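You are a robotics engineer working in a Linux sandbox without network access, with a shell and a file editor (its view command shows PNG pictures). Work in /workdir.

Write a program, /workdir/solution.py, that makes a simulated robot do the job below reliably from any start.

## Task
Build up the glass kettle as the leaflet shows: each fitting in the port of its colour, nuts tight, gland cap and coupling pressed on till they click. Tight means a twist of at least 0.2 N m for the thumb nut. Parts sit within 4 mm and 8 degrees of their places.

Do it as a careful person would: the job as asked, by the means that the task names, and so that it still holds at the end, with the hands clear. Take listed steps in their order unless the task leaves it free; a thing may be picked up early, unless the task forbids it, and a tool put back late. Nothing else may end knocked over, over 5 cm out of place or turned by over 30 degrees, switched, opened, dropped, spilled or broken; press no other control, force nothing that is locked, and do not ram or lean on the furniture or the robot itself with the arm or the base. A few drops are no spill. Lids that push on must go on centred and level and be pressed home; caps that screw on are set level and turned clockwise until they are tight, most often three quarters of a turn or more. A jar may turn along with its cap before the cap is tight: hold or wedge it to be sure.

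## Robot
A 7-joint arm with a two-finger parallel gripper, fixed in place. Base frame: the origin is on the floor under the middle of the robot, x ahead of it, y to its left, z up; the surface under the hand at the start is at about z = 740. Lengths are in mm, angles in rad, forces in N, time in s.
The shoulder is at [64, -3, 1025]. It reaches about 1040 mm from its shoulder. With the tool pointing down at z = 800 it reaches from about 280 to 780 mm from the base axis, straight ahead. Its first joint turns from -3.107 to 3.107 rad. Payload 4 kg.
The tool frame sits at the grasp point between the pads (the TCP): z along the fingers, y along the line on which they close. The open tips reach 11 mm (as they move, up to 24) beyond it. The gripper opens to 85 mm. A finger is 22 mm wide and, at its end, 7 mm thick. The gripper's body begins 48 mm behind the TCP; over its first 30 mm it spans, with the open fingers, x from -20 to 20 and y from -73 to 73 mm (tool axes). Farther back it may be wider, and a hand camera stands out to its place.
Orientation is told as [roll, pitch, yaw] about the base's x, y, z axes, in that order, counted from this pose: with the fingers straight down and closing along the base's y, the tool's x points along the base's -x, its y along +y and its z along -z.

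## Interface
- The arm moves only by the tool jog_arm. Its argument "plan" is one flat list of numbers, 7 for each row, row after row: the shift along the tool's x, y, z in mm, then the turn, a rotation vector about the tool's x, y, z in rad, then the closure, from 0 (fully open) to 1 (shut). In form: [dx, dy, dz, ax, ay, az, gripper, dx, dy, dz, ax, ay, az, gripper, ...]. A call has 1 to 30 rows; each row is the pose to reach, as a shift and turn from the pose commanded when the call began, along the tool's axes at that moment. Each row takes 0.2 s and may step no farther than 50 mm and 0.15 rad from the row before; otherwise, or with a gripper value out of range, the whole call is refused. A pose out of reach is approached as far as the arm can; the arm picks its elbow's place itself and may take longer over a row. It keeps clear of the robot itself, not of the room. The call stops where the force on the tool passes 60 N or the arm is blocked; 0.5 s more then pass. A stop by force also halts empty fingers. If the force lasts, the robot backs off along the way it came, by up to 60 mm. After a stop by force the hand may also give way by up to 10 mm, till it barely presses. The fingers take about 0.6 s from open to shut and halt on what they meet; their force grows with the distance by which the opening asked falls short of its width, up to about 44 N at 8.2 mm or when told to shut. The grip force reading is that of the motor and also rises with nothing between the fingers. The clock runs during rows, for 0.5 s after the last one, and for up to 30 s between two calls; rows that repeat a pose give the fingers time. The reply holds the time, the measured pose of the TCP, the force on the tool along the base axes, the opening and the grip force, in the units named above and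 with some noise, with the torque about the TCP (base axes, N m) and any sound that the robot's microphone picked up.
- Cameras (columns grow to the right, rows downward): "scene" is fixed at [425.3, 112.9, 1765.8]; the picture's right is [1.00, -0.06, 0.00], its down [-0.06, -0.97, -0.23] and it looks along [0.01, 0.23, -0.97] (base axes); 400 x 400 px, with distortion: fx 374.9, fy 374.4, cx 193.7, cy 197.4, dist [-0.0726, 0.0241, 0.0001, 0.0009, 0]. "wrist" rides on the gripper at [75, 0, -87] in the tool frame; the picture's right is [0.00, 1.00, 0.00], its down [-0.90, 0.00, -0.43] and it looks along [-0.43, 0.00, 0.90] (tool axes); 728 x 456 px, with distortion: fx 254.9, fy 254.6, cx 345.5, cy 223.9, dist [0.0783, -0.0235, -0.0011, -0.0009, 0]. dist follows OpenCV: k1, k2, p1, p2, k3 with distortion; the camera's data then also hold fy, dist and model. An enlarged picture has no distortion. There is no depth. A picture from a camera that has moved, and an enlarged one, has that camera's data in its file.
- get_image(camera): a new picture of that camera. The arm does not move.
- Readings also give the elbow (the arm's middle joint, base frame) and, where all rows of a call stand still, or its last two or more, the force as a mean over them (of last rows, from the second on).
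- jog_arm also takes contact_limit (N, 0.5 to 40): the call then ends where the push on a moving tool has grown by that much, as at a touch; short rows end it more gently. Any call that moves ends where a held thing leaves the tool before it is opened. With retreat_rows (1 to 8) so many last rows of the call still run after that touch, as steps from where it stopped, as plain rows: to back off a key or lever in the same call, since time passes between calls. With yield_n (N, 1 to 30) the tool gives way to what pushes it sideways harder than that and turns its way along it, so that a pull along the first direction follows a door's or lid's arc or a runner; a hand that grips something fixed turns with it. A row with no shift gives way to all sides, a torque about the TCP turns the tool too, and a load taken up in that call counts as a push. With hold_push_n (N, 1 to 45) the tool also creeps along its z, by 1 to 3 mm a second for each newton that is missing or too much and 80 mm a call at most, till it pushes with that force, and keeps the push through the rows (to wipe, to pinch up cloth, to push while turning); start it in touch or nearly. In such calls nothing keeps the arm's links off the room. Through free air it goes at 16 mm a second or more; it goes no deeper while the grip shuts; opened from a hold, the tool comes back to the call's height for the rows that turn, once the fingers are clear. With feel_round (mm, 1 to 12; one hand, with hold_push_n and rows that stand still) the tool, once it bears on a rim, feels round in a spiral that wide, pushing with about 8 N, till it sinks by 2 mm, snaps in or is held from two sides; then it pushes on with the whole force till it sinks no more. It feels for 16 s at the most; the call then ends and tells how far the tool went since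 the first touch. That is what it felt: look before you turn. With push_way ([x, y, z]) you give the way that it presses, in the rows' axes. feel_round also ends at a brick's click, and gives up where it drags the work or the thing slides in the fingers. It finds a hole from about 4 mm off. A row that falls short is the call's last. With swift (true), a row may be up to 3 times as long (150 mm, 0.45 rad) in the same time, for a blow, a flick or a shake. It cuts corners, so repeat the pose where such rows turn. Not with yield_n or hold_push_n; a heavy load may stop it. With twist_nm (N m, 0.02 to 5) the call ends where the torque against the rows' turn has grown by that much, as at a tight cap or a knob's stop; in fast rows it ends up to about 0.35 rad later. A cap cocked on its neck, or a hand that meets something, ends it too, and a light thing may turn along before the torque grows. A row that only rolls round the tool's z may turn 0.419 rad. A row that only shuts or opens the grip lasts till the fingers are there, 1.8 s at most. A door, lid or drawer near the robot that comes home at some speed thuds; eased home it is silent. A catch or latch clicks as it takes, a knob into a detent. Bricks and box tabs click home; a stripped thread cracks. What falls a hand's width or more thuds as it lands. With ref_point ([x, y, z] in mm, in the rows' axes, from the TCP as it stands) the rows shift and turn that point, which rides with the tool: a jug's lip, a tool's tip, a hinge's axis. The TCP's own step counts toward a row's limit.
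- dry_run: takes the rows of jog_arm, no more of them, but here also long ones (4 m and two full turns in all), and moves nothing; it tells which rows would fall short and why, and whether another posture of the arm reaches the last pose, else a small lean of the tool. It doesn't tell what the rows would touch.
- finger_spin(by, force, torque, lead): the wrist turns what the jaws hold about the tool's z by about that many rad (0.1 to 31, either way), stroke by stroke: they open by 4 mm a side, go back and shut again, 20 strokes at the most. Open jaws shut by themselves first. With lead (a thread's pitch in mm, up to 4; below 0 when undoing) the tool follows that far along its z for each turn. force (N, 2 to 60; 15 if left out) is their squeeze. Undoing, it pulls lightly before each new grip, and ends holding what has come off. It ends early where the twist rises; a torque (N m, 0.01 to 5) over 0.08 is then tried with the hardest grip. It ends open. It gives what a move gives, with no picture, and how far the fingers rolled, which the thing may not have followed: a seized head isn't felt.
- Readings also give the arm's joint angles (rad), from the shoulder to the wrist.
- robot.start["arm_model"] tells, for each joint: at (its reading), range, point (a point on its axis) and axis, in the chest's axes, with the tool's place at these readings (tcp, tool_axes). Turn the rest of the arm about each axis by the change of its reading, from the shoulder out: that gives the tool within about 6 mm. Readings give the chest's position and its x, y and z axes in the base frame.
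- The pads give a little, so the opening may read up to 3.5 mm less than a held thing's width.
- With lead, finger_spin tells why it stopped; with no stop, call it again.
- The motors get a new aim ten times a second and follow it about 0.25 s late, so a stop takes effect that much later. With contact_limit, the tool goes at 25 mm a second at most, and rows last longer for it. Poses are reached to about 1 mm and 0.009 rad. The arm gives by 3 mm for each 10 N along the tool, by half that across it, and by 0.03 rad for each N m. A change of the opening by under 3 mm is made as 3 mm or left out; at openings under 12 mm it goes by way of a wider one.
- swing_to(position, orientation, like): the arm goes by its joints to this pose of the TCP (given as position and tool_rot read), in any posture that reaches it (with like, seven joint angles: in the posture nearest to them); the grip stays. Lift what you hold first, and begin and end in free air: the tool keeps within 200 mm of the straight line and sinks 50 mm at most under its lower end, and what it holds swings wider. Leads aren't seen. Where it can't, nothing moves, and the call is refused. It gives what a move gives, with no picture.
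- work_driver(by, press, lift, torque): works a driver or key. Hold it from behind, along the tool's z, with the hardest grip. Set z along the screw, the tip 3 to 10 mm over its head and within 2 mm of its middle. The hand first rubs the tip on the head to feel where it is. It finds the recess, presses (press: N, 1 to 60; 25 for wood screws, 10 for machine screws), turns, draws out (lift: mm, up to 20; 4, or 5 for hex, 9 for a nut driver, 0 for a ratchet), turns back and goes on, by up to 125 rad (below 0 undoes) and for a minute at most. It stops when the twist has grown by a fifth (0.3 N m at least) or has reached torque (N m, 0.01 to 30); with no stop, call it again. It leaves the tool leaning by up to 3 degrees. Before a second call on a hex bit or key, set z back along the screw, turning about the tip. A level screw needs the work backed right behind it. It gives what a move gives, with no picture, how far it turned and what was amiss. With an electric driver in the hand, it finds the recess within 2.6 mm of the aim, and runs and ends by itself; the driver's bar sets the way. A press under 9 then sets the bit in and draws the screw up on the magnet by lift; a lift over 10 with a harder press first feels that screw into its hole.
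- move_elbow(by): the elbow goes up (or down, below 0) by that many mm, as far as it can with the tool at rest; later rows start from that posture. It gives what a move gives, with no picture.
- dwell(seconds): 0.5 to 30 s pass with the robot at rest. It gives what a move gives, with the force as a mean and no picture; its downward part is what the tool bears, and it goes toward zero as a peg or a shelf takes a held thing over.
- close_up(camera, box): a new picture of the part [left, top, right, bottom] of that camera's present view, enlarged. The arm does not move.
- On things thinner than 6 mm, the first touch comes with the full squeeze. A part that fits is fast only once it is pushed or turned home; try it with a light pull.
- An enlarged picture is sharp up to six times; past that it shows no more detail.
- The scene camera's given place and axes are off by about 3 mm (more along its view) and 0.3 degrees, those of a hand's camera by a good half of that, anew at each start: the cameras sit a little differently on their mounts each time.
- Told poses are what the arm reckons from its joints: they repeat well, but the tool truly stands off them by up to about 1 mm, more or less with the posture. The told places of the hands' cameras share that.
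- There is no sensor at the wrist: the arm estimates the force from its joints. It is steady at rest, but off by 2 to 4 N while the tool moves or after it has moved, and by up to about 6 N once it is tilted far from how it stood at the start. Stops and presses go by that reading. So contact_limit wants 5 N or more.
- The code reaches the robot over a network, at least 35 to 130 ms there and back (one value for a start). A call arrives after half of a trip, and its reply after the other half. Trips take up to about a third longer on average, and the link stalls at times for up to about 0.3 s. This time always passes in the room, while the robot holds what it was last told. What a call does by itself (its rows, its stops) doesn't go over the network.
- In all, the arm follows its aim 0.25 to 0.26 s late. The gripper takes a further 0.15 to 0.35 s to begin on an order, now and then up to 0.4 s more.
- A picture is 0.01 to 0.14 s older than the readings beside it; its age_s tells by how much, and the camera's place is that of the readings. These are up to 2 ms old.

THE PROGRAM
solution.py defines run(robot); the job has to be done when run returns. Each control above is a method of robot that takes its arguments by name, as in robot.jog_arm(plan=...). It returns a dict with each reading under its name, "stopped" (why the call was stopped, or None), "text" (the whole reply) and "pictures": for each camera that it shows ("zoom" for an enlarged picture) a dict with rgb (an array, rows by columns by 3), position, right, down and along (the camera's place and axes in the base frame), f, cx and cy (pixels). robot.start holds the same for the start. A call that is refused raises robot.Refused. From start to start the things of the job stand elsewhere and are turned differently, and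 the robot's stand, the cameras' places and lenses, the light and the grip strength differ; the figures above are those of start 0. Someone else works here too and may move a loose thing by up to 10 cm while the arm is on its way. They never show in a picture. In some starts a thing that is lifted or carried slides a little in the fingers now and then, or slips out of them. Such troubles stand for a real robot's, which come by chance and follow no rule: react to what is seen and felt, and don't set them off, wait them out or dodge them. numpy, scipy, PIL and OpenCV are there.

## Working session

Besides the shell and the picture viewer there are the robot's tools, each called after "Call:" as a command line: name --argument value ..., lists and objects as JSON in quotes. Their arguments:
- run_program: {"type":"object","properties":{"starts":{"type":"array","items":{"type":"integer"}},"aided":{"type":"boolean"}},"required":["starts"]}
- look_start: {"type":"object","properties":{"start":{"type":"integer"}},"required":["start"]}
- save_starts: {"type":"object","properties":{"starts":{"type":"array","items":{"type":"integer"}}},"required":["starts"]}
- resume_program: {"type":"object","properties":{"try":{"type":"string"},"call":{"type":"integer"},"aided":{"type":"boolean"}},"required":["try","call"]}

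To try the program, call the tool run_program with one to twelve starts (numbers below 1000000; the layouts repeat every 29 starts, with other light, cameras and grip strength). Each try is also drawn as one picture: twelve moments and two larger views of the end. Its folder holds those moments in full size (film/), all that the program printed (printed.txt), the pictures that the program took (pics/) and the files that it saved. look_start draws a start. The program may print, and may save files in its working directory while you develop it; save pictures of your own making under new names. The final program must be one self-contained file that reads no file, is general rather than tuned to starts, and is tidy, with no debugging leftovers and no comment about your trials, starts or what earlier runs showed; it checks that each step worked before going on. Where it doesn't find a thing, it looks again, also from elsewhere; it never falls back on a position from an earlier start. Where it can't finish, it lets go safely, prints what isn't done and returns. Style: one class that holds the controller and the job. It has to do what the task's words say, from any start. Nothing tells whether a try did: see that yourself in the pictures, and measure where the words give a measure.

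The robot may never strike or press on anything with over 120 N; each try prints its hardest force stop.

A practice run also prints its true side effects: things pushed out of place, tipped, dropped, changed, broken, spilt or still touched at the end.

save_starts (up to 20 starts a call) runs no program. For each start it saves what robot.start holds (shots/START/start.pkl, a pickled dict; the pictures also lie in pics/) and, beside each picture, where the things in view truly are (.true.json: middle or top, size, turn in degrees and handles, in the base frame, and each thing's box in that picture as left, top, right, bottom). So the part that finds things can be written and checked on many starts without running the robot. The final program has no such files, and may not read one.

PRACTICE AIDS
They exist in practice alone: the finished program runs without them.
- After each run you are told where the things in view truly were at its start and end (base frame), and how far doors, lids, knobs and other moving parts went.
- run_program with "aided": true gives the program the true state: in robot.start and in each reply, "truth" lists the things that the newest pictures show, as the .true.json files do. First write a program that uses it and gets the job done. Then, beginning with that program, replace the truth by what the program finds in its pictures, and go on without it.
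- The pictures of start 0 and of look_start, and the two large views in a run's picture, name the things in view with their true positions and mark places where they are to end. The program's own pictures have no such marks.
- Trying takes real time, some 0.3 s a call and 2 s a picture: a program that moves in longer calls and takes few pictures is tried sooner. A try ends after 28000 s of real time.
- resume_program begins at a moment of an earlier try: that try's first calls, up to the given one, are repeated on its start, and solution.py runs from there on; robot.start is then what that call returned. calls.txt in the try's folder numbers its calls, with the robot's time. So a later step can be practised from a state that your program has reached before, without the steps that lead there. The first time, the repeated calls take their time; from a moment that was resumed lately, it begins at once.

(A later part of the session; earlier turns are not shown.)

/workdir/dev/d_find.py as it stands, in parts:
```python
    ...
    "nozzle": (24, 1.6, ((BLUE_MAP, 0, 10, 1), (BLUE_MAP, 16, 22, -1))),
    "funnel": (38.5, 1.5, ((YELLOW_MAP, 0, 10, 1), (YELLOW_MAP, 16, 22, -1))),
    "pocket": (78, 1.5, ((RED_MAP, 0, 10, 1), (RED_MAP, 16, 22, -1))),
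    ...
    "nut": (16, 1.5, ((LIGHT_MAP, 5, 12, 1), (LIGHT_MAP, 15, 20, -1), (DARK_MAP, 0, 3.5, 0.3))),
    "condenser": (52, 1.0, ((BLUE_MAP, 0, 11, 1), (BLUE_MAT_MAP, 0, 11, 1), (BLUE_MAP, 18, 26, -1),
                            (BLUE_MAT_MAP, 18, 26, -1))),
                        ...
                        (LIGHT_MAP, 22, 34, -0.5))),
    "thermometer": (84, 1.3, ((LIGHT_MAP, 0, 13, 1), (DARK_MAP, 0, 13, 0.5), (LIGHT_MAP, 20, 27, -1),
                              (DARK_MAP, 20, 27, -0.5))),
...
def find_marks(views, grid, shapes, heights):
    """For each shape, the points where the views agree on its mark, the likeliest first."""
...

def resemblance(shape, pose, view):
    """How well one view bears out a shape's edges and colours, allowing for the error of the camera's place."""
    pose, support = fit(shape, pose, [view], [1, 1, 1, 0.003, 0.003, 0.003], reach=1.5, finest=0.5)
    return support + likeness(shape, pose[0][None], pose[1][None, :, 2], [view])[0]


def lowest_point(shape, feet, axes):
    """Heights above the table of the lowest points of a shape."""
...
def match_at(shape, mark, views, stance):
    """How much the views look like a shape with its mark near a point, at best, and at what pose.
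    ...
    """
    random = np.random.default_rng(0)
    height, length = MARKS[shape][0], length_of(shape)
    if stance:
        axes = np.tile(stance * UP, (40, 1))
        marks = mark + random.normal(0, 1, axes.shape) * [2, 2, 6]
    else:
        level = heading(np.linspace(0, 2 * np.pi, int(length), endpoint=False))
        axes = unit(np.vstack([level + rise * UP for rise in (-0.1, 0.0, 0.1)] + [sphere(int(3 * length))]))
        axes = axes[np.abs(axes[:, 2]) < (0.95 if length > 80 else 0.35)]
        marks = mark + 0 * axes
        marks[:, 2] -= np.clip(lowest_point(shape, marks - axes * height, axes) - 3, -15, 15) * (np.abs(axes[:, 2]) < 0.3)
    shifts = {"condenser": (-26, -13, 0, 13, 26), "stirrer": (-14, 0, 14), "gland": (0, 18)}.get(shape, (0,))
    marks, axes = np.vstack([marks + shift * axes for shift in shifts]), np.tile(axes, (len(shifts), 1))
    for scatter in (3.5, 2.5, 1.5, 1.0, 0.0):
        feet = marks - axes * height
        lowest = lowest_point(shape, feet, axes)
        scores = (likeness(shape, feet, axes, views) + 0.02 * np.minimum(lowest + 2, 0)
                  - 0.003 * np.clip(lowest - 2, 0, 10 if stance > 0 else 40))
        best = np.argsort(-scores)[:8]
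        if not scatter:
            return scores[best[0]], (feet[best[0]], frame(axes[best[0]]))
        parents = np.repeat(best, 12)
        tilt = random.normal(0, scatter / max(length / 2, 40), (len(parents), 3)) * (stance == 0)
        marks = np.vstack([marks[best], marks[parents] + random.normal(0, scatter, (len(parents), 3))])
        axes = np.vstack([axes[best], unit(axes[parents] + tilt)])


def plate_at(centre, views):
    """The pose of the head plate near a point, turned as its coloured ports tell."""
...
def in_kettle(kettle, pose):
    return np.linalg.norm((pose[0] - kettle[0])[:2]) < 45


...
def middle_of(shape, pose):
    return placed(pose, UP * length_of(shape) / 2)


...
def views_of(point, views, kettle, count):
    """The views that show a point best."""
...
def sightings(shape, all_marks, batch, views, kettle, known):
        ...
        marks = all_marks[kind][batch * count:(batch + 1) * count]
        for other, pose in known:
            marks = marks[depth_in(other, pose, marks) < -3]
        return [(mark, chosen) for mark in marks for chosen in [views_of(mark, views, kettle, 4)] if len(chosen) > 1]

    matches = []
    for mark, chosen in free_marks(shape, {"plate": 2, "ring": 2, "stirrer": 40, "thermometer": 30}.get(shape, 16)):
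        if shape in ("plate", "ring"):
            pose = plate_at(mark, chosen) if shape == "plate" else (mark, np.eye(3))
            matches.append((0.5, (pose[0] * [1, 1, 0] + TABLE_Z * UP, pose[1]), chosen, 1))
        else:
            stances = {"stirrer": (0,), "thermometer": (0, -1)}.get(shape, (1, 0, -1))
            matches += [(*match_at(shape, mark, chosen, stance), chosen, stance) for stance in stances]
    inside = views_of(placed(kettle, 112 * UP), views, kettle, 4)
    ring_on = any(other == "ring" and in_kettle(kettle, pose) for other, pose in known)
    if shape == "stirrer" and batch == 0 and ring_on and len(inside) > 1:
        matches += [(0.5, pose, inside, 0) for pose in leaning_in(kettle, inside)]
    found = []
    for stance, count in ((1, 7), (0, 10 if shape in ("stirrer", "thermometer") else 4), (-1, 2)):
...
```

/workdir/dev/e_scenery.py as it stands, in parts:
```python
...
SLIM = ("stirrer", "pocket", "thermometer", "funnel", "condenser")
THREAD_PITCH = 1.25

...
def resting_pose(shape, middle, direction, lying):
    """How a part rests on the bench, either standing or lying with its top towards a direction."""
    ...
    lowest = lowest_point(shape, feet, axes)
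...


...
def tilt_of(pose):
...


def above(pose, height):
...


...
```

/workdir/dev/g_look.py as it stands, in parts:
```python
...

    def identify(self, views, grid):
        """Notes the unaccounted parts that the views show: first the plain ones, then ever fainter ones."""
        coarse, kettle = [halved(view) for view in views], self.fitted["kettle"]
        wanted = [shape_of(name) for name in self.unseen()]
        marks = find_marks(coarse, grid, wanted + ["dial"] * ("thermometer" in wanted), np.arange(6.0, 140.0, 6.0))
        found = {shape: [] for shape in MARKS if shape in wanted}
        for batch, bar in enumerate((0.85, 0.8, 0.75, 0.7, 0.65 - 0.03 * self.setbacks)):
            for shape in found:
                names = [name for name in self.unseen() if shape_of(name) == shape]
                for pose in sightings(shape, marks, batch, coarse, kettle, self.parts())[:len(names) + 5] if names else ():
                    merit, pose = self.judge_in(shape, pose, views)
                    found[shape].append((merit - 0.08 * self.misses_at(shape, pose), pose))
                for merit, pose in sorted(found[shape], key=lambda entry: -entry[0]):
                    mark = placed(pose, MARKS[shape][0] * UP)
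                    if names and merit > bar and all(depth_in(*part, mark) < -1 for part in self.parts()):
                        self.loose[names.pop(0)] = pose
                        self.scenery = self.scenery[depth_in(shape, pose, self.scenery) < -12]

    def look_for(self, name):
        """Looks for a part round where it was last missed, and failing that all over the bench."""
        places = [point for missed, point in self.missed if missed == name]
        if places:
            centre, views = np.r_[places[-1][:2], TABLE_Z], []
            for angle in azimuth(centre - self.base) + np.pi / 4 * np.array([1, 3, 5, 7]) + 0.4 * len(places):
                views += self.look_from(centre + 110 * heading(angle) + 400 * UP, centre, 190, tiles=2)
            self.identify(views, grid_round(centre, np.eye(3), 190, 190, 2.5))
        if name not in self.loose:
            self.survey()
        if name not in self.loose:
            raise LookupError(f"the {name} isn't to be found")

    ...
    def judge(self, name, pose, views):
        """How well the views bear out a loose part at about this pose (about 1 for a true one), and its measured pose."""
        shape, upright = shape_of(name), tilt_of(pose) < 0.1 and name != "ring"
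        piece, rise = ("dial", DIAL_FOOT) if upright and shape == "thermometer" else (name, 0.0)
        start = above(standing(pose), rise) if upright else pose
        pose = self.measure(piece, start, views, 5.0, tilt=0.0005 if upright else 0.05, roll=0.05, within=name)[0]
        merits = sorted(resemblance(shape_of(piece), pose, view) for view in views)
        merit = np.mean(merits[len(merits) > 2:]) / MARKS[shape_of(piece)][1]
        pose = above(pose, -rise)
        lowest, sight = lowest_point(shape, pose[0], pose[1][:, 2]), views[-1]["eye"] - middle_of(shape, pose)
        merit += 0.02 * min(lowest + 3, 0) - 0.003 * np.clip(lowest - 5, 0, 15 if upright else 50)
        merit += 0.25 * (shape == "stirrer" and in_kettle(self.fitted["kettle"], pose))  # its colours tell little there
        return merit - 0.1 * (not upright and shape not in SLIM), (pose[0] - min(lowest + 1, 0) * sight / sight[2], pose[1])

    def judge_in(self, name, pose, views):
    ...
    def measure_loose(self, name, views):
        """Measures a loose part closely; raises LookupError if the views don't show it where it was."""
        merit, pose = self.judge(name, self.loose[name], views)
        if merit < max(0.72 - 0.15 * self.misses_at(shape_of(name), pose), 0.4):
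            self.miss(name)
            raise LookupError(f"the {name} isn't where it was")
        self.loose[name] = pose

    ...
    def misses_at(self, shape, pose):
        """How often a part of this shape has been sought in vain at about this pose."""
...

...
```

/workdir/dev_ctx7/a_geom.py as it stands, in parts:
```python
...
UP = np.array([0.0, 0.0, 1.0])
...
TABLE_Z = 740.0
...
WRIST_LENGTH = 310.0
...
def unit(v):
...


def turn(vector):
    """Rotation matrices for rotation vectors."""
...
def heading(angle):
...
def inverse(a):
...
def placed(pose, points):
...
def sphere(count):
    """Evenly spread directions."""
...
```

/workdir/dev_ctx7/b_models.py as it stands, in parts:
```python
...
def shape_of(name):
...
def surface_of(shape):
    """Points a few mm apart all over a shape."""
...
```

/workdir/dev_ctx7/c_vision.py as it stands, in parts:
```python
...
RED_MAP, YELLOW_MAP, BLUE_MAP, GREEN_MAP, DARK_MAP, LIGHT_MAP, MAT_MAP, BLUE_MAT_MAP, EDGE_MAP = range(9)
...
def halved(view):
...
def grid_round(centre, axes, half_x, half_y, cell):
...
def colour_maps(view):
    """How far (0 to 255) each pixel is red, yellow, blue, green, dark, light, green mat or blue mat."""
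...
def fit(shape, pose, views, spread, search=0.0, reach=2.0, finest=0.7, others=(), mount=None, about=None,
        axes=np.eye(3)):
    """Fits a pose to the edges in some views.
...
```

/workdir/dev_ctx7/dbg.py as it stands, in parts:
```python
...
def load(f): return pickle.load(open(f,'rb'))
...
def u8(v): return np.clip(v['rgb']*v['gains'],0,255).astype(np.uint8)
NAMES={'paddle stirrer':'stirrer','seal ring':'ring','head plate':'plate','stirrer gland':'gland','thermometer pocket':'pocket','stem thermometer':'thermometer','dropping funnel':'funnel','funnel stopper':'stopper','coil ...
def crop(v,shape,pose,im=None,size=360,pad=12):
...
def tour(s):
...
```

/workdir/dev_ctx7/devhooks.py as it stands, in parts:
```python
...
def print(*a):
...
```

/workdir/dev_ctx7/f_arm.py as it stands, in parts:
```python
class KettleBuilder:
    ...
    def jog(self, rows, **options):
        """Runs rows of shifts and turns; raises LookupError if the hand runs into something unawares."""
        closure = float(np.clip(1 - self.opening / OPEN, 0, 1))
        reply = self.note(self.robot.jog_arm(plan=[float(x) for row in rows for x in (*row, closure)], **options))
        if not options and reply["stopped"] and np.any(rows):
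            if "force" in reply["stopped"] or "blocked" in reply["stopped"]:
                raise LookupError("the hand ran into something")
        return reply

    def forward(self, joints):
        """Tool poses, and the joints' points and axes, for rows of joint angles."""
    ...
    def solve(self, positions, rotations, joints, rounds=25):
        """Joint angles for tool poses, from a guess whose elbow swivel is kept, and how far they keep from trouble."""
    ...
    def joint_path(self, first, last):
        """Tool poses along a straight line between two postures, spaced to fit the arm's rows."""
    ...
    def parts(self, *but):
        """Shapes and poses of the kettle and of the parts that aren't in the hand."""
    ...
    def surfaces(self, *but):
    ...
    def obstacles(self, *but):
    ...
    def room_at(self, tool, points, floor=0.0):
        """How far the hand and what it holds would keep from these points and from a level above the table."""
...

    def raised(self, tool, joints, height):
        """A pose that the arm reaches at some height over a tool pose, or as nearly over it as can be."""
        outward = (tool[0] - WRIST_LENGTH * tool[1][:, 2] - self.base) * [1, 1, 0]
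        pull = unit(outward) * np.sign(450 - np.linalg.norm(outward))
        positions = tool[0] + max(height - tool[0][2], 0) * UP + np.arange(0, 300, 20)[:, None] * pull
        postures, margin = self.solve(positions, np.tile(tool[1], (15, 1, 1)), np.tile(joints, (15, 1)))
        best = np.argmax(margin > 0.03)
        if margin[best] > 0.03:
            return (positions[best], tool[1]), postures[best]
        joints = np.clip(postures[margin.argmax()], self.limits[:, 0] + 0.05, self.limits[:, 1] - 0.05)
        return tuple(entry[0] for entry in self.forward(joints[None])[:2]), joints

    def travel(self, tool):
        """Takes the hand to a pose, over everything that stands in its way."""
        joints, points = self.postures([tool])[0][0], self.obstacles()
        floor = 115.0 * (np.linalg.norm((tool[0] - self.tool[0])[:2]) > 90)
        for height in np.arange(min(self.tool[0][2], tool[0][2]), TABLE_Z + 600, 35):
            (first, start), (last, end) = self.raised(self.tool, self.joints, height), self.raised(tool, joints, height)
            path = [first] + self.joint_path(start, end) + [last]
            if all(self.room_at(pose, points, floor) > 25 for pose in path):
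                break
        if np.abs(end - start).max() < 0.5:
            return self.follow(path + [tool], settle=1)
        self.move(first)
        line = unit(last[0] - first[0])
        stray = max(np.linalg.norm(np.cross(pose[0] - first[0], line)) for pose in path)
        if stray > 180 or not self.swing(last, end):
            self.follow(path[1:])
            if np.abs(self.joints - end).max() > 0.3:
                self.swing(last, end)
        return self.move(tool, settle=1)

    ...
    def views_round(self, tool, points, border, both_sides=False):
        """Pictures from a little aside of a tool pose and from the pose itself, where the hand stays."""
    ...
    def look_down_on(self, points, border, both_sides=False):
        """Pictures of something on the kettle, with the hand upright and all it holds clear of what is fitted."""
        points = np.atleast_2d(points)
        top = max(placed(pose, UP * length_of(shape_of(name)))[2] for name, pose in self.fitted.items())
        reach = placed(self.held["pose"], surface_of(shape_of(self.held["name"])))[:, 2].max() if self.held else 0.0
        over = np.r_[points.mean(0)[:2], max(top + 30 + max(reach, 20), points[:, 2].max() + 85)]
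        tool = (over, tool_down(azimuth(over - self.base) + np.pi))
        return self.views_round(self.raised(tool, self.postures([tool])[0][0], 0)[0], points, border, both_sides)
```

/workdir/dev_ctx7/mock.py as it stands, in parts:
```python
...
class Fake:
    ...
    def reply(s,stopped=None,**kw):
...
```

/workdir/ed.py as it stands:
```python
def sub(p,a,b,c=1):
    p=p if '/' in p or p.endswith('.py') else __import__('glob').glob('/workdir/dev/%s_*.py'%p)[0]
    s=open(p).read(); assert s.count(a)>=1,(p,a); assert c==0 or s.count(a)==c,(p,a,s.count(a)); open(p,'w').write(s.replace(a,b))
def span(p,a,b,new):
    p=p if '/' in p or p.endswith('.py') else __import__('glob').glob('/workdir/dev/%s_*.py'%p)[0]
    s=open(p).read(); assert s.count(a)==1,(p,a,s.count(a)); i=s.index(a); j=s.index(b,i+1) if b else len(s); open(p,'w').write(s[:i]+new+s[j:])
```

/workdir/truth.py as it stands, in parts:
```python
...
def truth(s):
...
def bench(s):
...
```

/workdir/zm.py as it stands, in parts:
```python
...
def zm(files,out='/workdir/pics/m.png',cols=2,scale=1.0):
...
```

View /workdir/pics/m.png

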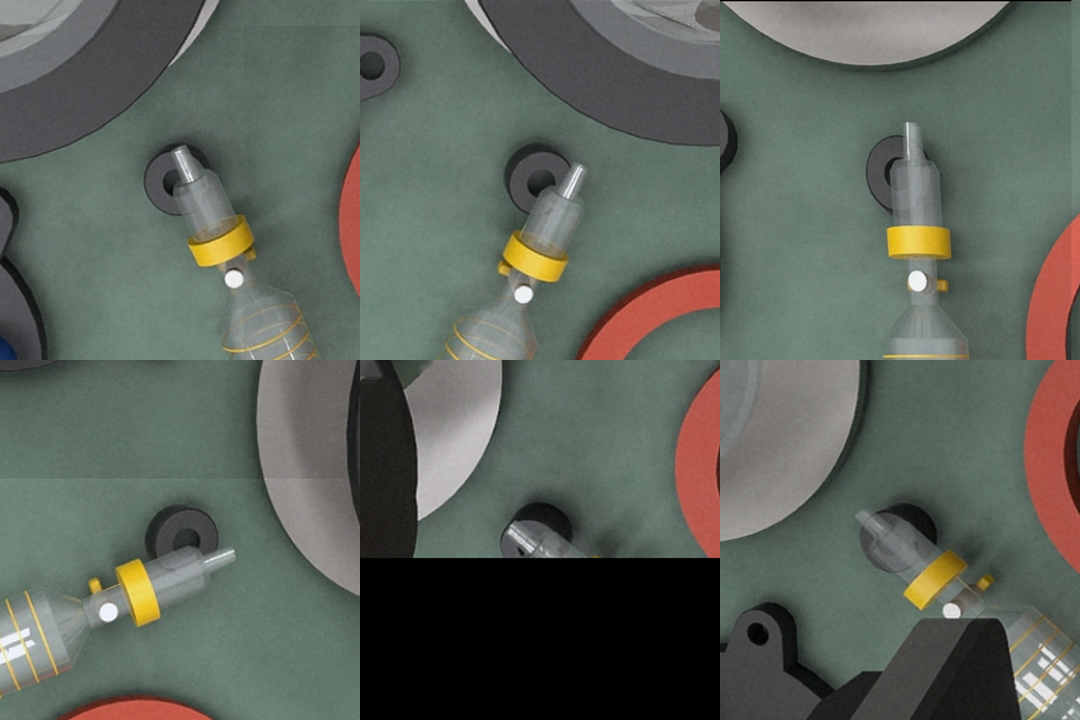

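```bash
cd /workdir && cat truth.py; python3 - <<'E'
exec(open('/workdir/dev/dbg.py').read())
import collections
D=collections.defaultdict(list)
for s in range(29):
    o,yaw,R,z=bench(s)
    for t in truth(s):
        c=np.array(t['centre']); rel=(c[:2]-o)@turn(UP*np.radians(yaw))[:2,:2]
        D[NAMES.get(t['name'],'~'+t['name'])].append((*rel,np.hypot(*rel),c[2]-740,t.get('tilt',0)))
for n,v in sorted(D.items()):
    v=np.array(v); 
    if n[0]!='~' or v[:,2].min()<480: print('%-22s %3d x %4.0f..%4.0f y %4.0f..%4.0f r %4.0f..%4.0f z %3.0f..%3.0f'%(n,len(v),*[f(v[:,k]) for k in range(4) for f in (min,max)]))
E
cat dev/t19.py dev/t23.py
```

```text
import json,pickle,numpy as np
def truth(s):
    out={}
    for c in ['scene','wrist']:
        d=json.load(open(f'/workdir/shots/{s}/pics/000_{c}.true.json'))
        for t in d['things']:
            key=(t['name'],tuple(t['centre']))
            out[key]=t
    return list(out.values())
def bench(s):
    T=truth(s); g={t['name']:t for t in T}
    yaw=g['funnel stopper']['yaw']
    a=np.radians(yaw);R=np.array([[np.cos(a),-np.sin(a)],[np.sin(a),np.cos(a)]])
    o=np.mean([np.array(g[n]['centre'][:2])-R@p for n,p in [('funnel stopper',[256,-183]),('vacuum nozzle',[256,-63]),('stirrer gland',[-256,-41])]],0)
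    return o,yaw,R,g['funnel stopper']['centre'][2]-39
cap                     29 x -267.. 149 y -251.. 177 r  120.. 354 z   7..  7
condenser               29 x  -26.. 353 y -245.. 144 r  118.. 362 z  14.. 75
coupling                29 x -202.. 309 y -255.. 162 r  114.. 379 z  11.. 11
funnel                  29 x  -25.. 334 y -246.. 183 r  142.. 388 z  16.. 20
gland                   29 x -256..-255 y  -41.. -41 r  259.. 260 z  77.. 77
kettle                  14 x   -0..   0 y   -0..   0 r    0..   0 z  70.. 70
nozzle                  29 x  256.. 256 y  -63.. -63 r  263.. 264 z  48.. 48
nut                     87 x -228.. 345 y -229.. 177 r  116.. 348 z   8..  8
plate                   29 x -147.. -80 y -197..-151 r  198.. 238 z  22.. 22
pocket                  29 x -316..  57 y -266.. 143 r  134.. 349 z   7.. 50
ring                    29 x   76.. 280 y -206.. 110 r  173.. 293 z   6..  7
stirrer                 29 x -268.. 135 y    0.. 185 r  110.. 295 z  15.. 24
stopper                 29 x  256.. 256 y -183..-183 r  314.. 315 z  39.. 39
thermometer             29 x -368..  20 y -227.. 221 r  143.. 410 z  10.. 49
~blue plug               4 x  370.. 371 y -171..-170 r  408.. 409 z   7..  7
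~collar nut              8 x -422..-371 y  -63..   7 r  372.. 427 z  13.. 13
~yellow plug             2 x  382.. 383 y -216..-216 r  439.. 439 z   7..  7
# offline identify on tours
exec(open('/workdir/dev/dbg.py').read())
exec(''.join(open(f).read() for f in sorted(glob.glob('/workdir/dev/[f-h]_*.py'))))
cv2.setNumThreads(1)
def err(n,pose,T):
    c=middle_of(n,pose)+(pose[1]@[0,11,0] if n=='plate' else 0)
    return min([(np.linalg.norm(c-t['centre']),abs(np.degrees(np.arccos(pose[1][2,2]))-t['tilt'])) for t in T if NAMES.get(t['name'])==n] or [(999,0)])
def offline(s):
    K,close,wide,base=tour(s); k=KettleBuilder.__new__(KettleBuilder)
    k.__dict__.update(fitted={'kettle':K},loose={},missed=[],setbacks=0,held=None,scenery=np.zeros((0,3)),base=base)
    return k,close,wide
if __name__=='__main__':
  for s in map(int,sys.argv[1:]):
    k,close,wide=offline(s); K=k.fitted['kettle']; J=[]; T=truth(s%29); t0=time.process_time()
    def judge(n,p,vs,f=k.judge):
        r=f(n,p,vs); J.append((n,p,[v['n'] for v in vs],r)); return r
    k.judge=judge
    k.identify(close,grid_round(placed(K,[0,-10,0]),K[1],420,300,2.5)); out=[]
    for n in list(MARKS)[:-1]:
        js=sorted([(j[3][0],err(n,j[3][1],T)) for j in J if j[0]==n],reverse=True); lim=8 if n=='condenser' else 5
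        good=[j for j in js if j[1][0]<lim and j[1][1]<8]; bad=[j for j in js if j not in good]
        ch=[err(n,p,T) for q,p in k.loose.items() if shape_of(q)==n]
        ok=len(ch)==(3 if n=='nut' else 1) and all(e[0]<lim and e[1]<8 for e in ch)
        out.append('%s%s %s|%s'%('' if ok else '!!',n[:4],','.join('%.2f'%j[0] for j in good[:3 if n=='nut' else 1]),'%.2f%s'%(bad[0][0],'~' if bad[0][1][0]<25 else '') if bad else ''))
    print(s%29,' '.join(out).replace('0.','.'),'cpu %.0f'%(time.process_time()-t0),flush=True)
    pickle.dump((J,k.loose),open(f'/tmp/J{s}.pkl','wb'))
# offline planning from survey states
exec(open('/workdir/dev/dbg.py').read())
exec(''.join(open(f).read() for f in sorted(glob.glob('/workdir/dev/[f-h]_*.py'))))
def state(pat):
    n,d=load(sorted(glob.glob('/workdir/runs/'+pat))[0]); k=KettleBuilder.__new__(KettleBuilder); k.__dict__.update(dict(moved=[],tried=[],leeway=0.),**d); return k
def show(k,name,r):
    return "%s:%s"%(name[:4], ("%.1f/l%.0f/o%.0f/r%.0f/s%d" % (r["cost"], np.degrees(np.arccos(np.clip(-r["on"][1][2, 2],-1,1))), r["opening"]-r["width"], r["release"]-r["width"], r["short"])).replace('/o22','').replace('/r22','').replace('/s0','').replace('/l0','') if r else 'NONE')
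if __name__=='__main__':
  for s in sys.argv[1:]:
    k=state(f'*_start{s}/state_*survey.pkl'); out=[]; t0=time.process_time()
    for name in JOB:
        if name in k.loose:
            on=k.lying_on(name)
            for k.leeway in np.arange(0,19,3.):
                r=k.plan_fitting(name); tag=''
                if not r and k.leeway>=6: r=k.plan_laying(name); tag='LAY'
                if r: break
            out.append(show(k,name,r)+(str(on) if on else '')+(' <<%s %d>>'%(tag,k.leeway) if k.leeway else ''))
            k.loose.pop(name)
        else: out.append(name+' UNSEEN')
        k.fitted[name]=k.seat_of(name)
    print(s,int(s)%29,' '.join(out),'cpu %.0f'%(time.process_time()-t0),flush=True)
```

```bash
cd /workdir && python3 - <<'E'
from ed import *
span('f','''    def raised(self, tool, joints, height):''','''        if np.abs(end - start).max() < 0.5:''','''    def drawn_in(self, tool):
        """The pose, and copies of it that lie ever nearer to the middle of the arm's reach."""
        outward = (tool[0] - WRIST_LENGTH * tool[1][:, 2] - self.base) * [1, 1, 0]
        pull = unit(outward) * np.sign(450 - np.linalg.norm(outward))
        return [(tool[0] + distance * pull, tool[1]) for distance in range(0, 300, 20)]

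    def within_reach(self, tool):
        """The nearest pose at the same height that the arm can take, and the posture for it."""
        tools = self.drawn_in(tool)
        joints, costs = self.postures(tools)
        if not np.isfinite(costs).any():
            raise LookupError("a pose is out of reach")
        nearest = np.isfinite(costs).argmax()
        return tools[nearest], joints[nearest]

    def raised(self, tool, joints, height):
        """A pose that the arm reaches at some height over a tool pose, or as nearly over it as can be."""
        tools = self.drawn_in(above(tool, max(height - tool[0][2], 0)))
        postures, margin = self.solve(*(np.array(entries) for entries in zip(*tools)), np.tile(joints, (len(tools), 1)))
        best = np.argmax(margin > 0.03)
        if margin[best] > 0.03:
            return tools[best], postures[best]
        joints = postures[margin.argmax()] if margin.max() > -1 else joints
        joints = np.clip(joints, self.limits[:, 0] + 0.05, self.limits[:, 1] - 0.05)
        return tuple(entry[0] for entry in self.forward(joints[None])[:2]), joints

    def travel(self, tool):
        """Takes the hand to a pose, over everything that stands in its way."""
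        joints, points, routes = self.within_reach(tool)[1], self.obstacles(), []
        floor = 115.0 * (np.linalg.norm((tool[0] - self.tool[0])[:2]) > 90)
        for height in np.arange(min(self.tool[0][2], tool[0][2], TABLE_Z + 550), TABLE_Z + 600, 35):
            (first, start), (last, end) = self.raised(self.tool, self.joints, height), self.raised(tool, joints, height)
            path = [first] + self.joint_path(start, end) + [last]
            routes.append((min(self.room_at(pose, points, floor) for pose in path), path, start, end))
            if routes[-1][0] > 25:
                break
        path, start, end = max(routes, key=lambda route: route[0])[1:]
        first, last = path[0], path[-1]
''')
sub('f','''self.views_round(self.raised(tool, self.postures([tool])[0][0], 0)[0], points, border, both_sides)''','''self.views_round(self.within_reach(tool)[0], points, border, both_sides)''')
sub('f','''        if not options and reply["stopped"] and np.any(rows):
            if "force" in reply["stopped"] or "blocked" in reply["stopped"]:
                raise LookupError("the hand ran into something")
''','''        jammed = np.linalg.norm(self.force) > 25 or any(word in (reply["stopped"] or "") for word in ("force", "blocked"))
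        if jammed and not options and np.any(rows):
            self.strayed = True
            raise LookupError("the hand ran into something")
''')
# plausibility
sub('g','''        merit += 0.02 * min(lowest + 3, 0) - 0.003 * np.clip(lowest - 5, 0, 15 if upright else 50)
        merit += 0.25 * (shape == "stirrer" and in_kettle(self.fitted["kettle"], pose))  # its colours tell little there
        return merit - 0.1 * (not upright and shape not in SLIM), (pose[0] - min(lowest + 1, 0) * sight / sight[2], pose[1])
''','''        merit += 0.02 * min(lowest + 3, 0) - self.oddness(name, pose, lowest)
        return merit, (pose[0] - min(lowest + 1, 0) * sight / sight[2], pose[1])

    def oddness(self, name, pose, lowest):
        """How unlikely a pose is for a loose part: afloat, toppled, or far out among the things of other jobs."""
        shape, kettle, upright = shape_of(name), self.fitted["kettle"], tilt_of(pose) < 0.1
        if shape == "stirrer" and in_kettle(kettle, pose):
            return -0.2  # its colours tell little there
        afloat = min(lowest, cKDTree(self.surfaces(name)).query(placed(pose, surface_of(shape)))[0].min()) - 5
        oddness = (0.012 if shape in SQUAT else 0.003) * np.clip(afloat, 0, 15 if upright or shape in SQUAT else 50)
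        if shape not in SLIM + ("ring",):
            oddness += 0.1 * (not upright) + 0.002 * max(np.linalg.norm((pose[0] - kettle[0])[:2]) - 350, 0)
        return oddness
''')
sub('e','''THREAD_PITCH = 1.25''','''SQUAT = ("nut", "cap", "coupling")
THREAD_PITCH = 1.25''')
sub('g','''merit - 0.08 * self.misses_at(shape, pose)''','''merit - 0.12 * self.misses_at(shape, pose)''')
sub('g','''max(0.72 - 0.15 * self.misses_at(shape_of(name), pose), 0.4)''','''max(0.7 - 0.1 * self.misses_at(shape_of(name), pose), 0.5)''')
sub('g','''    def identify(self, views, grid):''','''    def identify(self, views, grid, top=140.0):''')
sub('g','''np.arange(6.0, 140.0, 6.0))''','''np.arange(6.0, top, 6.0))''')
sub('g','''grid_round(centre, np.eye(3), 190, 190, 2.5))''','''grid_round(centre, np.eye(3), 190, 190, 2.5), 185.0)''')
sub('d','''        marks[:, 2] -= np.clip(lowest_point(shape, marks - axes * height, axes) - 3, -15, 15) * (np.abs(axes[:, 2]) < 0.3)
''','''        afloat = lowest_point(shape, marks - axes * height, axes) - 3
        marks[:, 2] -= np.clip(afloat, -15, 15) * (np.abs(axes[:, 2]) < 0.3) * (afloat < 45)
''')
sub('d','''            pose = plate_at(mark, chosen) if shape == "plate" else (mark, np.eye(3))
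            matches.append((0.5, (pose[0] * [1, 1, 0] + TABLE_Z * UP, pose[1]), chosen, 1))
''','''            foot, axes = plate_at(mark, chosen) if shape == "plate" else (mark - 12 * UP, np.eye(3))
            if foot[2] < TABLE_Z + 30:
                matches.append((0.5, (foot * [1, 1, 0] + TABLE_Z * UP, axes), chosen, 1))
            leans = np.vstack([np.zeros(3), 0.2 * heading(np.arange(6) * np.pi / 3)])
            tilted = [fit(shape, (foot, turn(lean) @ axes), chosen, [5, 5, 5, 0.1, 0.1, 0.1], 6, 5, 1.3) for lean in leans]
            matches.append((0.4, max(tilted, key=lambda result: result[1])[0], chosen, 0))
''')
E
cat > /tmp/ids.sh <<'E'
cd /workdir; export OMP_NUM_THREADS=1
python3 dev/t19.py "$@"
E
ls runs/*/tour.pkl | sed -E 's/.*start([0-9]+).*/\1/' | awk '{printf "%s(%d) ",$1,$1%29}'; (timeout 560 bash /tmp/ids.sh 103 99 85 97 98 > /tmp/i1.txt 2>&1 &) ; timeout 560 bash /tmp/ids.sh 100 101 102 104 80 > /tmp/i2.txt 2>&1; sleep 10; cat /tmp/i1.txt /tmp/i2.txt
```

```text
58(0) 59(1) 60(2) 61(3) 62(4) 63(5) 64(6) 65(7) 66(8) 67(9) 68(10) 69(11) 70(12) 71(13) 72(14) 73(15) 74(16) 75(17) 76(18) 77(19) 78(20) 79(21) 80(22) 81(23) 82(24) 83(25) 84(26) 85(27) 86(28) 100(13) 101(14) 102(15) 103(16) 104(17) 97(10) 98(11) 99(12) 16 plat .99|.16 ring 1.15| coup 1.09|.67~ stop 1.00|.74~ nozz .99|.71~ funn .91| pock .88| stir 1.05|.55 nut 1.24,1.23,1.23|.81~ cond .88|.57~ !!cap .73|.74 glan .99|.55 ther 1.04|.57 cpu 60
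12 plat .96|.17 ring 1.16| coup 1.09| stop .98|.73~ nozz .92|.68~ funn .89| pock 1.01| stir .97|.57 nut 1.24,1.22,1.12|.82~ cond .74|.40 cap .82|.70 glan .96|.62 ther .97|.57 cpu 69
27 plat 1.01|.16 ring 1.15| coup 1.05| stop 1.00|.72~ nozz .97|.70~ funn .87| pock 1.02| stir 1.04| nut 1.26,1.18,1.17|.82~ cond .99|.34 cap 1.11|.71~ glan 1.02|.54 !!ther |.66 cpu 64
10 plat .99|.12 ring 1.14| coup .98|.42 stop .99|.72~ nozz .91|.68~ funn .90| pock .96| stir 1.09|.61 nut 1.23,1.13,1.02|.77~ cond .74|.43 cap 1.12|.99~ glan .95|.53 ther 1.06|.68 cpu 66
13 plat 1.03|.15 ring 1.16| coup 1.14| stop 1.01|.78~ nozz .97|.73~ funn .93| pock .93| stir 1.12| nut 1.23,1.23,1.17|.85~ cond .98|.61~ cap 1.14|.97~ glan .99|.55 ther 1.02|.64 cpu 49
14 plat 1.05|.16 ring 1.10| coup 1.15| stop 1.01|.75~ nozz .97|.75~ funn .95| pock .98| stir 1.09| nut 1.21,1.17,1.12|.81~ cond 1.01|.44~ cap 1.06|.95~ glan 1.03|.54 ther 1.10|.65 cpu 50
15 plat .96|.16 ring 1.14| coup 1.11| stop .99|.72~ nozz .92|.70~ funn .79|.17 pock .97| stir 1.10|.55 nut 1.18,1.13,1.08|.73~ cond .82|.42~ cap 1.19|.83~ glan .91|.59 ther .97|.53 cpu 72
17 plat 1.01| ring 1.01| coup .97|.53~ stop 1.00|.74~ nozz .95|.73~ funn .90|.71 pock .99| stir 1.11| nut 1.21,1.20,1.19|.85~ cond 1.16| cap 1.04|.76 glan .93|.58 ther 1.00|.41 cpu 48
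22 plat 1.09| ring 1.01| coup 1.12| stop 1.00|.74~ nozz .96|.73~ !!funn |.64~ pock .96|.75~ stir 1.10| nut 1.25,1.18,1.14|.87~ cond .83|.43~ cap 1.12|.98~ glan 1.04|.57 ther 1.02|.65 cpu 81
```

```bash
cd /workdir && cat /tmp/i1.txt | tail -1; python3 - <<'E'
exec(open('/workdir/dev/dbg.py').read())
ims=[]
for s,n,cnt in ((103,'cap',3),(104,'cap',2),(99,'cap',2),(85,'thermometer',1),(80,'funnel',1)):
    J,loose=load(f'/tmp/J{s}.pkl'); K,close,wide,base=tour(s); V={v['n']:v for v in close}
    for j in sorted([j for j in J if j[0]==n],key=lambda j:-j[3][0])[:cnt]:
        m,p=j[3]; im=crop(V[j[2][0]],n,p,size=300,pad=25); cv2.putText(im,'%d %.2f t%d %s'%(s,m,np.degrees(tilt_of(p)),placed(inverse(K),middle_of(n,p)).round().astype(int)),(2,14),0,.45,(255,255,0),1); ims.append(im)
    if cnt==1:
        t=[t for t in truth(s%29) if NAMES.get(t['name'])==n][0]; print(t)
        c=np.array(t['centre'])
        for v in views_of(c,close,K,4)[:3 if s==85 else 1]: ims.append(crop(v,'cap',(c,np.eye(3)),im=u8(v),size=300,pad=60))
zm(ims,cols=5,scale=.9)
E
```

```text
11 plat .99|.16 ring 1.12| coup 1.09| stop .98|.74~ nozz .94|.71~ funn .95| pock .75|.41 stir 1.04|.52 nut 1.18,1.17,1.14|.83~ cond 1.01|.25 cap 1.28|.84~ glan .94|.53 ther .97|.58 cpu 59
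{'name': 'stem thermometer', 'centre': [327.0, 640.0, 750.0], 'size': [34.0, 34.0, 90.0], 'yaw': -52.0, 'tilt': 79, 'foot_top_z': [722.0, 778.0], 'box': [462, 207, 493, 251]}
{'name': 'dropping funnel', 'centre': [594.0, 216.0, 757.0], 'size': [34.0, 34.0, 129.0], 'yaw': 38.0, 'tilt': 87, 'foot_top_z': [737.0, 777.0], 'box': [235, 344, 264, 372]}
```

View /workdir/pics/m.png

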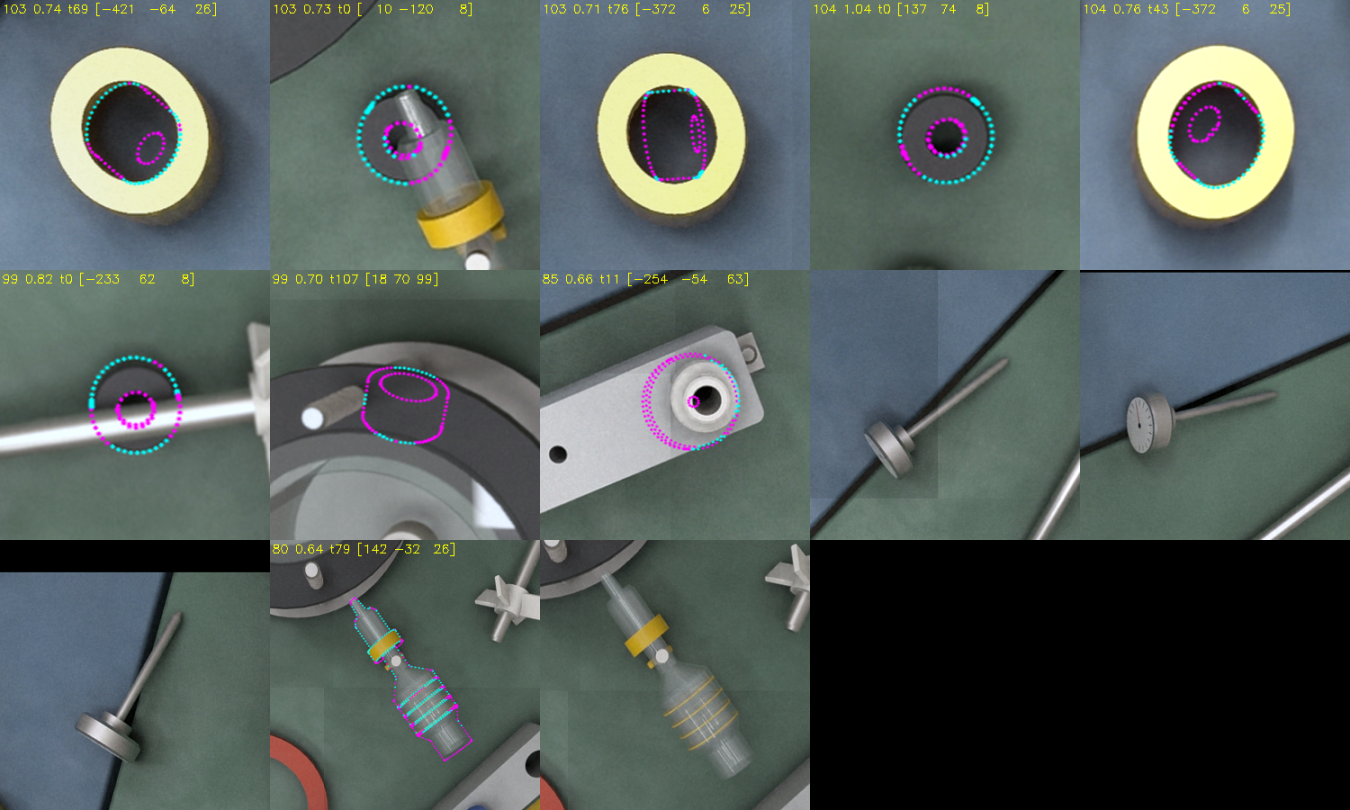

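```bash
cd /workdir && OMP_NUM_THREADS=2 python3 - <<'E'
exec(open('/workdir/dev/dbg.py').read())
K,close,wide,base=tour(85); coarse=[halved(v) for v in close]
grid=grid_round(placed(K,[0,-10,0]),K[1],420,300,2.5)
M=find_marks(coarse,grid,['thermometer'],np.arange(6.,140.,6.))['thermometer']
c=np.array([327.,640,750]); print(placed(inverse(K),c))
d=np.linalg.norm(M-c,axis=1)
for k in np.flatnonzero(d<60):
    ch=views_of(M[k],coarse,K,4); s,p=match_at('thermometer',M[k],ch,0); print(k,M[k].round(),len(ch),round(s,2),middle_of('thermometer',p).round(),np.degrees(tilt_of(p)).round())
print(len(M))
v=views_of(c,close,K,4); 
ims=[]
for w in v[:3]:
    m=colour_maps(w); ims.append(crop(w,'cap',(c,np.eye(3)),im=np.ascontiguousarray(m[...,[LIGHT_MAP,MAT_MAP,DARK_MAP]]),size=300,pad=60))
zm(ims,cols=3,scale=1)
E
```

```text
[-296.588  130.299   10.437]
3 [298. 619. 752.] 4 0.6 [288. 609. 786.] 157.0
190 [342. 653. 746.] 4 0.21 [309. 680. 758.] 90.0
371
```

View /workdir/pics/m.png

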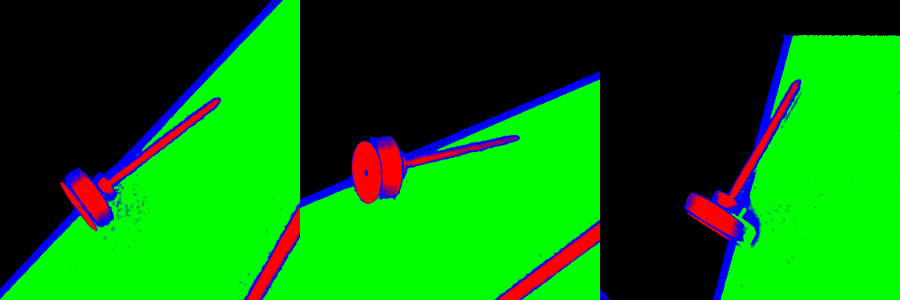

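```bash
cd /workdir && python3 - <<'E'
from ed import *
sub('d','''        axes = unit(np.vstack([level + rise * UP for rise in (-0.1, 0.0, 0.1)] + [sphere(int(3 * length))]))''','''        level[:, 2] = resting_pose(shape, mark, 0.0, True)[1][2, 2]
        axes = unit(np.vstack([level + rise * UP for rise in (-0.1, 0.0, 0.1)] + [sphere(int(3 * length))]))''')
sub('d','''        best = np.argsort(-scores)[:8]
''','''        order = np.argsort(-scores)
        best = np.r_[order[:5], order[5:][np.abs(axes[order[5:], 2]) < 0.3][:4]]
''')
sub('d','''def resemblance(shape, pose, view):''','''def resemblance(shape, pose, view, others):''')
sub('d','''reach=1.5, finest=0.5)
    return support + likeness''','''reach=1.5, finest=0.5, others=others)
    return support + likeness''')
sub('g','''        merits = sorted(resemblance(shape_of(piece), pose, view) for view in views)''','''        others = [part for part in self.parts(name, *self.fitted) if np.linalg.norm(part[1][0] - pose[0]) < 200]
        merits = sorted(resemblance(shape_of(piece), pose, view, others) for view in views)''')
sub('g','''            oddness += 0.1 * (not upright) + 0.002 * max(''','''            oddness += (0.1 if self.tried else 0.2) * (not upright) + 0.002 * max(''')
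sub('d','"funnel": (38.5, 1.5,','"funnel": (38.5, 1.38,')
sub('d','"condenser": (52, 1.0,','"condenser": (52, 0.92,')
sub('d','"thermometer": (84, 1.3,','"thermometer": (84, 1.38,')
sub('dev/t19.py',"missed=[],","missed=[],tried=[],")
E
(timeout 575 bash /tmp/ids.sh 103 99 85 97 98 76 77 > /tmp/i1.txt 2>&1 &) ; timeout 570 bash /tmp/ids.sh 104 80 60 59 62 66 67 > /tmp/i2.txt 2>&1; sleep 5; cat /tmp/i1.txt /tmp/i2.txt
```

```text
16 plat .99|.16 ring 1.15| coup 1.09|.58~ stop 1.00|.64~ nozz .99|.61~ funn .99| pock .88| stir 1.04|.59 nut 1.24,1.23,1.23|.71~ cond .96|.61~ cap .92|.56~ glan .99|.55 ther .97|.55 cpu 53
12 plat .96|.17 ring 1.16| coup 1.10| stop .98|.63~ nozz .91|.58~ funn .97| pock 1.01| stir .97|.54 nut 1.24,1.22,1.12|.72~ cond .80|.51~ cap 1.03|.56 glan .96|.52 ther .95|.48 cpu 55
27 plat 1.01|.16 ring 1.15| coup 1.04| stop 1.00|.63~ nozz .97|.60~ funn .94| pock 1.02| stir 1.04| nut 1.26,1.18,1.17|.72~ cond 1.07|.53 cap 1.11|.62~ glan 1.02|.52 ther .90|.60 cpu 52
10 plat .99|.12 ring 1.14| coup .98|.42 stop .99|.62~ nozz .92|.58~ funn .98| pock .96| stir 1.11|.52 nut 1.23,1.13,1.02|.67~ cond .81|.45~ cap 1.12|.89~ glan .95|.50 ther 1.00|.61 cpu 57
11 plat .99|.16 ring 1.12| coup 1.09| stop .98|.64~ nozz .94|.61~ funn 1.03| pock .75|.30 stir 1.04| nut 1.18,1.17,1.14|.64~ cond 1.10|.28 cap 1.28|.74~ glan .93|.49 ther .92|.45 cpu 59
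18 plat 1.00|.17 ring 1.16| coup 1.08| stop .99|.64~ nozz .92|.61~ funn .93| pock .98| stir 1.09| nut 1.23,1.14,1.12|.91~ cond .89|.47~ cap .95|.54~ glan .96|.50 ther .97|.64 cpu 51
17 plat 1.01| ring 1.01| coup .97|.47~ stop 1.00|.64~ nozz .95|.63~ funn .97|.77 pock 1.00| stir 1.12| nut 1.21,1.20,1.19|.68~ cond 1.27| cap 1.04|.81~ glan .93|.91 ther .94|.43 cpu 51
22 plat 1.09| ring 1.01| coup 1.12| stop 1.00|.64~ nozz .96|.63~ funn .97| pock .96|.64~ stir 1.09| nut 1.25,1.18,1.14|.68~ cond .90|.54~ cap 1.12|.49 glan 1.04|.53 ther .95|.51 cpu 51
2 plat 1.02|.17 ring 1.15| coup 1.15| stop 1.02|.65~ nozz .96|.63~ funn 1.07| pock .98| stir 1.01|.67 !!nut 1.24,1.15|.71~ cond 1.11|.49~ cap 1.11|.91~ glan .97|.51 ther 1.13|.60 cpu 62
1 plat 1.01|.19 ring 1.16| coup 1.05| stop .99|.63~ nozz .99|.65~ funn .99| pock .98| stir 1.04|.64 nut 1.24,1.23,1.21|.72~ cond .94|.41~ cap 1.08|.78~ glan 1.06|.49 ther 1.03|.65 cpu 51
4 plat 1.04|.17 ring 1.16| coup 1.14| stop 1.00|.64~ nozz .98|.64~ funn 1.06|.74 pock .99| stir 1.12|.63 nut 1.23,1.21,1.18|.83~ cond 1.20| cap .94|.66~ glan 1.04|1.00 ther 1.02|.63 cpu 50
8 plat 1.05|.17 ring 1.15| coup 1.13| stop 1.01|.64~ nozz .99|.62~ funn 1.01| pock .96|.78~ stir 1.14|.65 nut 1.25,1.23,1.09|.75~ cond 1.03|.47~ cap 1.20|.79~ glan 1.05|.49 ther .94|.64 cpu 54
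9 plat .97| ring 1.01| coup .94|.40 stop 1.00|.65~ nozz .97|.64~ funn 1.07| pock 1.01| stir 1.13| nut 1.20,1.13,1.09|.72~ cond 1.04|.60~ cap 1.18|.80~ glan 1.02|.50 ther .97|.62 cpu 50
```

```bash
cd /workdir && python3 - <<'E'
from ed import *
sub('g','''        others = [part for part in self.parts(name, *self.fitted) if np.linalg.norm(part[1][0] - pose[0]) < 200]
        merits = sorted(resemblance(shape_of(piece), pose, view, others) for view in views)''','''        covers = [part for part in self.parts(name) if shape in SQUAT and part[0] in SLIM]
        merits = sorted(resemblance(shape_of(piece), pose, view, covers) for view in views)''')
E
for r in runs/02[4-9]_start* runs/030_start*; do grep -q "left the tool" $r/log.txt 2>/dev/null && { echo $r; grep -v " pic " $r/log.txt | grep -B3 "left the tool" | grep "#" | sed -E "s/ r[0-9]+ / /; s/\] \[[-0-9., ]*\] f.* w/] w/; s/q3.*stopped in//; s/: the held.*/ LEFT/; s/q3.*//" | cut -c1-110 | head -8; }; done 2>/dev/null | head -70
```

```text
runs/024_start30
  #918 t1533 jog_a 7 {'contact_limit': 7.0} p [396.0, 141.1, 778.1] w 46.5 0.0 
  #919 t1535 jog_a 4 {'contact_limit': 7.0} p [397.4, 142.1, 770.7] w 46.5 0.0 
  #920 t1536 jog_a 1  p [397.5, 142.2, 770.8] w 23.2 44.3 
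  #921 t1538 jog_a 5  p [397.1, 141.6, 802.6] w 14.9 0.0  row 5 LEFT
runs/024_start42
  #440 t497 jog_a 1  p [483.5, 479.5, 828.5] w 32.0 0.0 
  #441 t499 jog_a 7 {'contact_limit': 7.0} p [482.7, 478.4, 796.2] w 32.0 0.0 
  #442 t500 jog_a 4 {'contact_limit': 7.0} p [483.8, 479.3, 788.1] w 32.0 0.0 
  #443 t501 jog_a 1  p [483.8, 479.4, 788.7] w 0.0 47.2  row 1 LEFT
runs/028_start76
  #168 t206 jog_a 4 {'contact_limit': 7.0} p [279.7, -436.2, 884.6] w 10.0 59.9  row 3: TOUCH 
  #169 t223 jog_a 1 {'hold_push_n': 16.0, 'push_way': [0.9646204694231673, 0.005008905475449438, 0.26359488013
  #170 t225 jog_a 3 {'contact_limit': 7.0} p [279.6, -437.8, 883.1] w 9.7 59.7  row 3: TOUCH 
  #171 t228 jog_a 1 {'hold_push_n': 16.0, 'push_way': [0.9646204694231676, -0.0036908739551169967, 0.263616629
runs/028_start78
  #168 t216 jog_a 4 {'contact_limit': 7.0} p [541.0, -233.4, 888.0] w 10.1 55.4  row 4: TOUCH 
  #169 t234 jog_a 1 {'hold_push_n': 16.0, 'push_way': [0.9684664403504659, 0.00224226611165132, 0.249133952237
  #170 t235 jog_a 3 {'contact_limit': 7.0} p [541.9, -233.7, 886.8] w 10.1 55.2  row 3: TOUCH 
  #171 t243 jog_a 1 {'hold_push_n': 16.0, 'push_way': [0.9694552661417523, 0.006131066148768155, 0.24519155160
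runs/029_start79
  #512 t739 jog_a 7 {'contact_limit': 7.0} p [587.9, 186.6, 879.3] w 47.2 0.1 
  #513 t740 jog_a 3 {'contact_limit': 7.0} p [588.1, 186.5, 871.9] w 47.2 0.2 
  #514 t742 jog_a 1  p [588.1, 186.5, 872.2] w 24.1 51.9 
  #515 t744 jog_a 5  p [588.2, 186.9, 913.0] w 15.2 0.0  row 5 LEFT
runs/029_start84
  #146 t183 jog_a 3 {'contact_limit': 7.0} p [563.4, 484.3, 773.8] w 32.1 0.1 
  #147 t185 jog_a 1  p [563.5, 484.4, 774.0] w 9.7 46.4 
  #148 t186 jog_a 5  p [563.3, 485.2, 814.1] w 9.7 46.9 
  #149 t188 jog_a 4  p [565.2, 484.4, 954.4] w 0.0 37.2  row 4 LEFT
runs/030_start97
  #158 t180 jog_a 5  p [418.7, -223.7, 807.5] w 16.8 44.0 
  #159 t183 jog_a 11  p [487.7, -66.6, 960.1] w 16.8 44.2 
  #162 t185 jog_a 5  p [547.9, -101.4, 920.0] w 7.2 0.0  row 5 LEFT
runs/030_start98
  #244 t355 jog_a 3  p [470.6, 433.9, 938.8] w 47.6 0.1  row 3 LEFT
```

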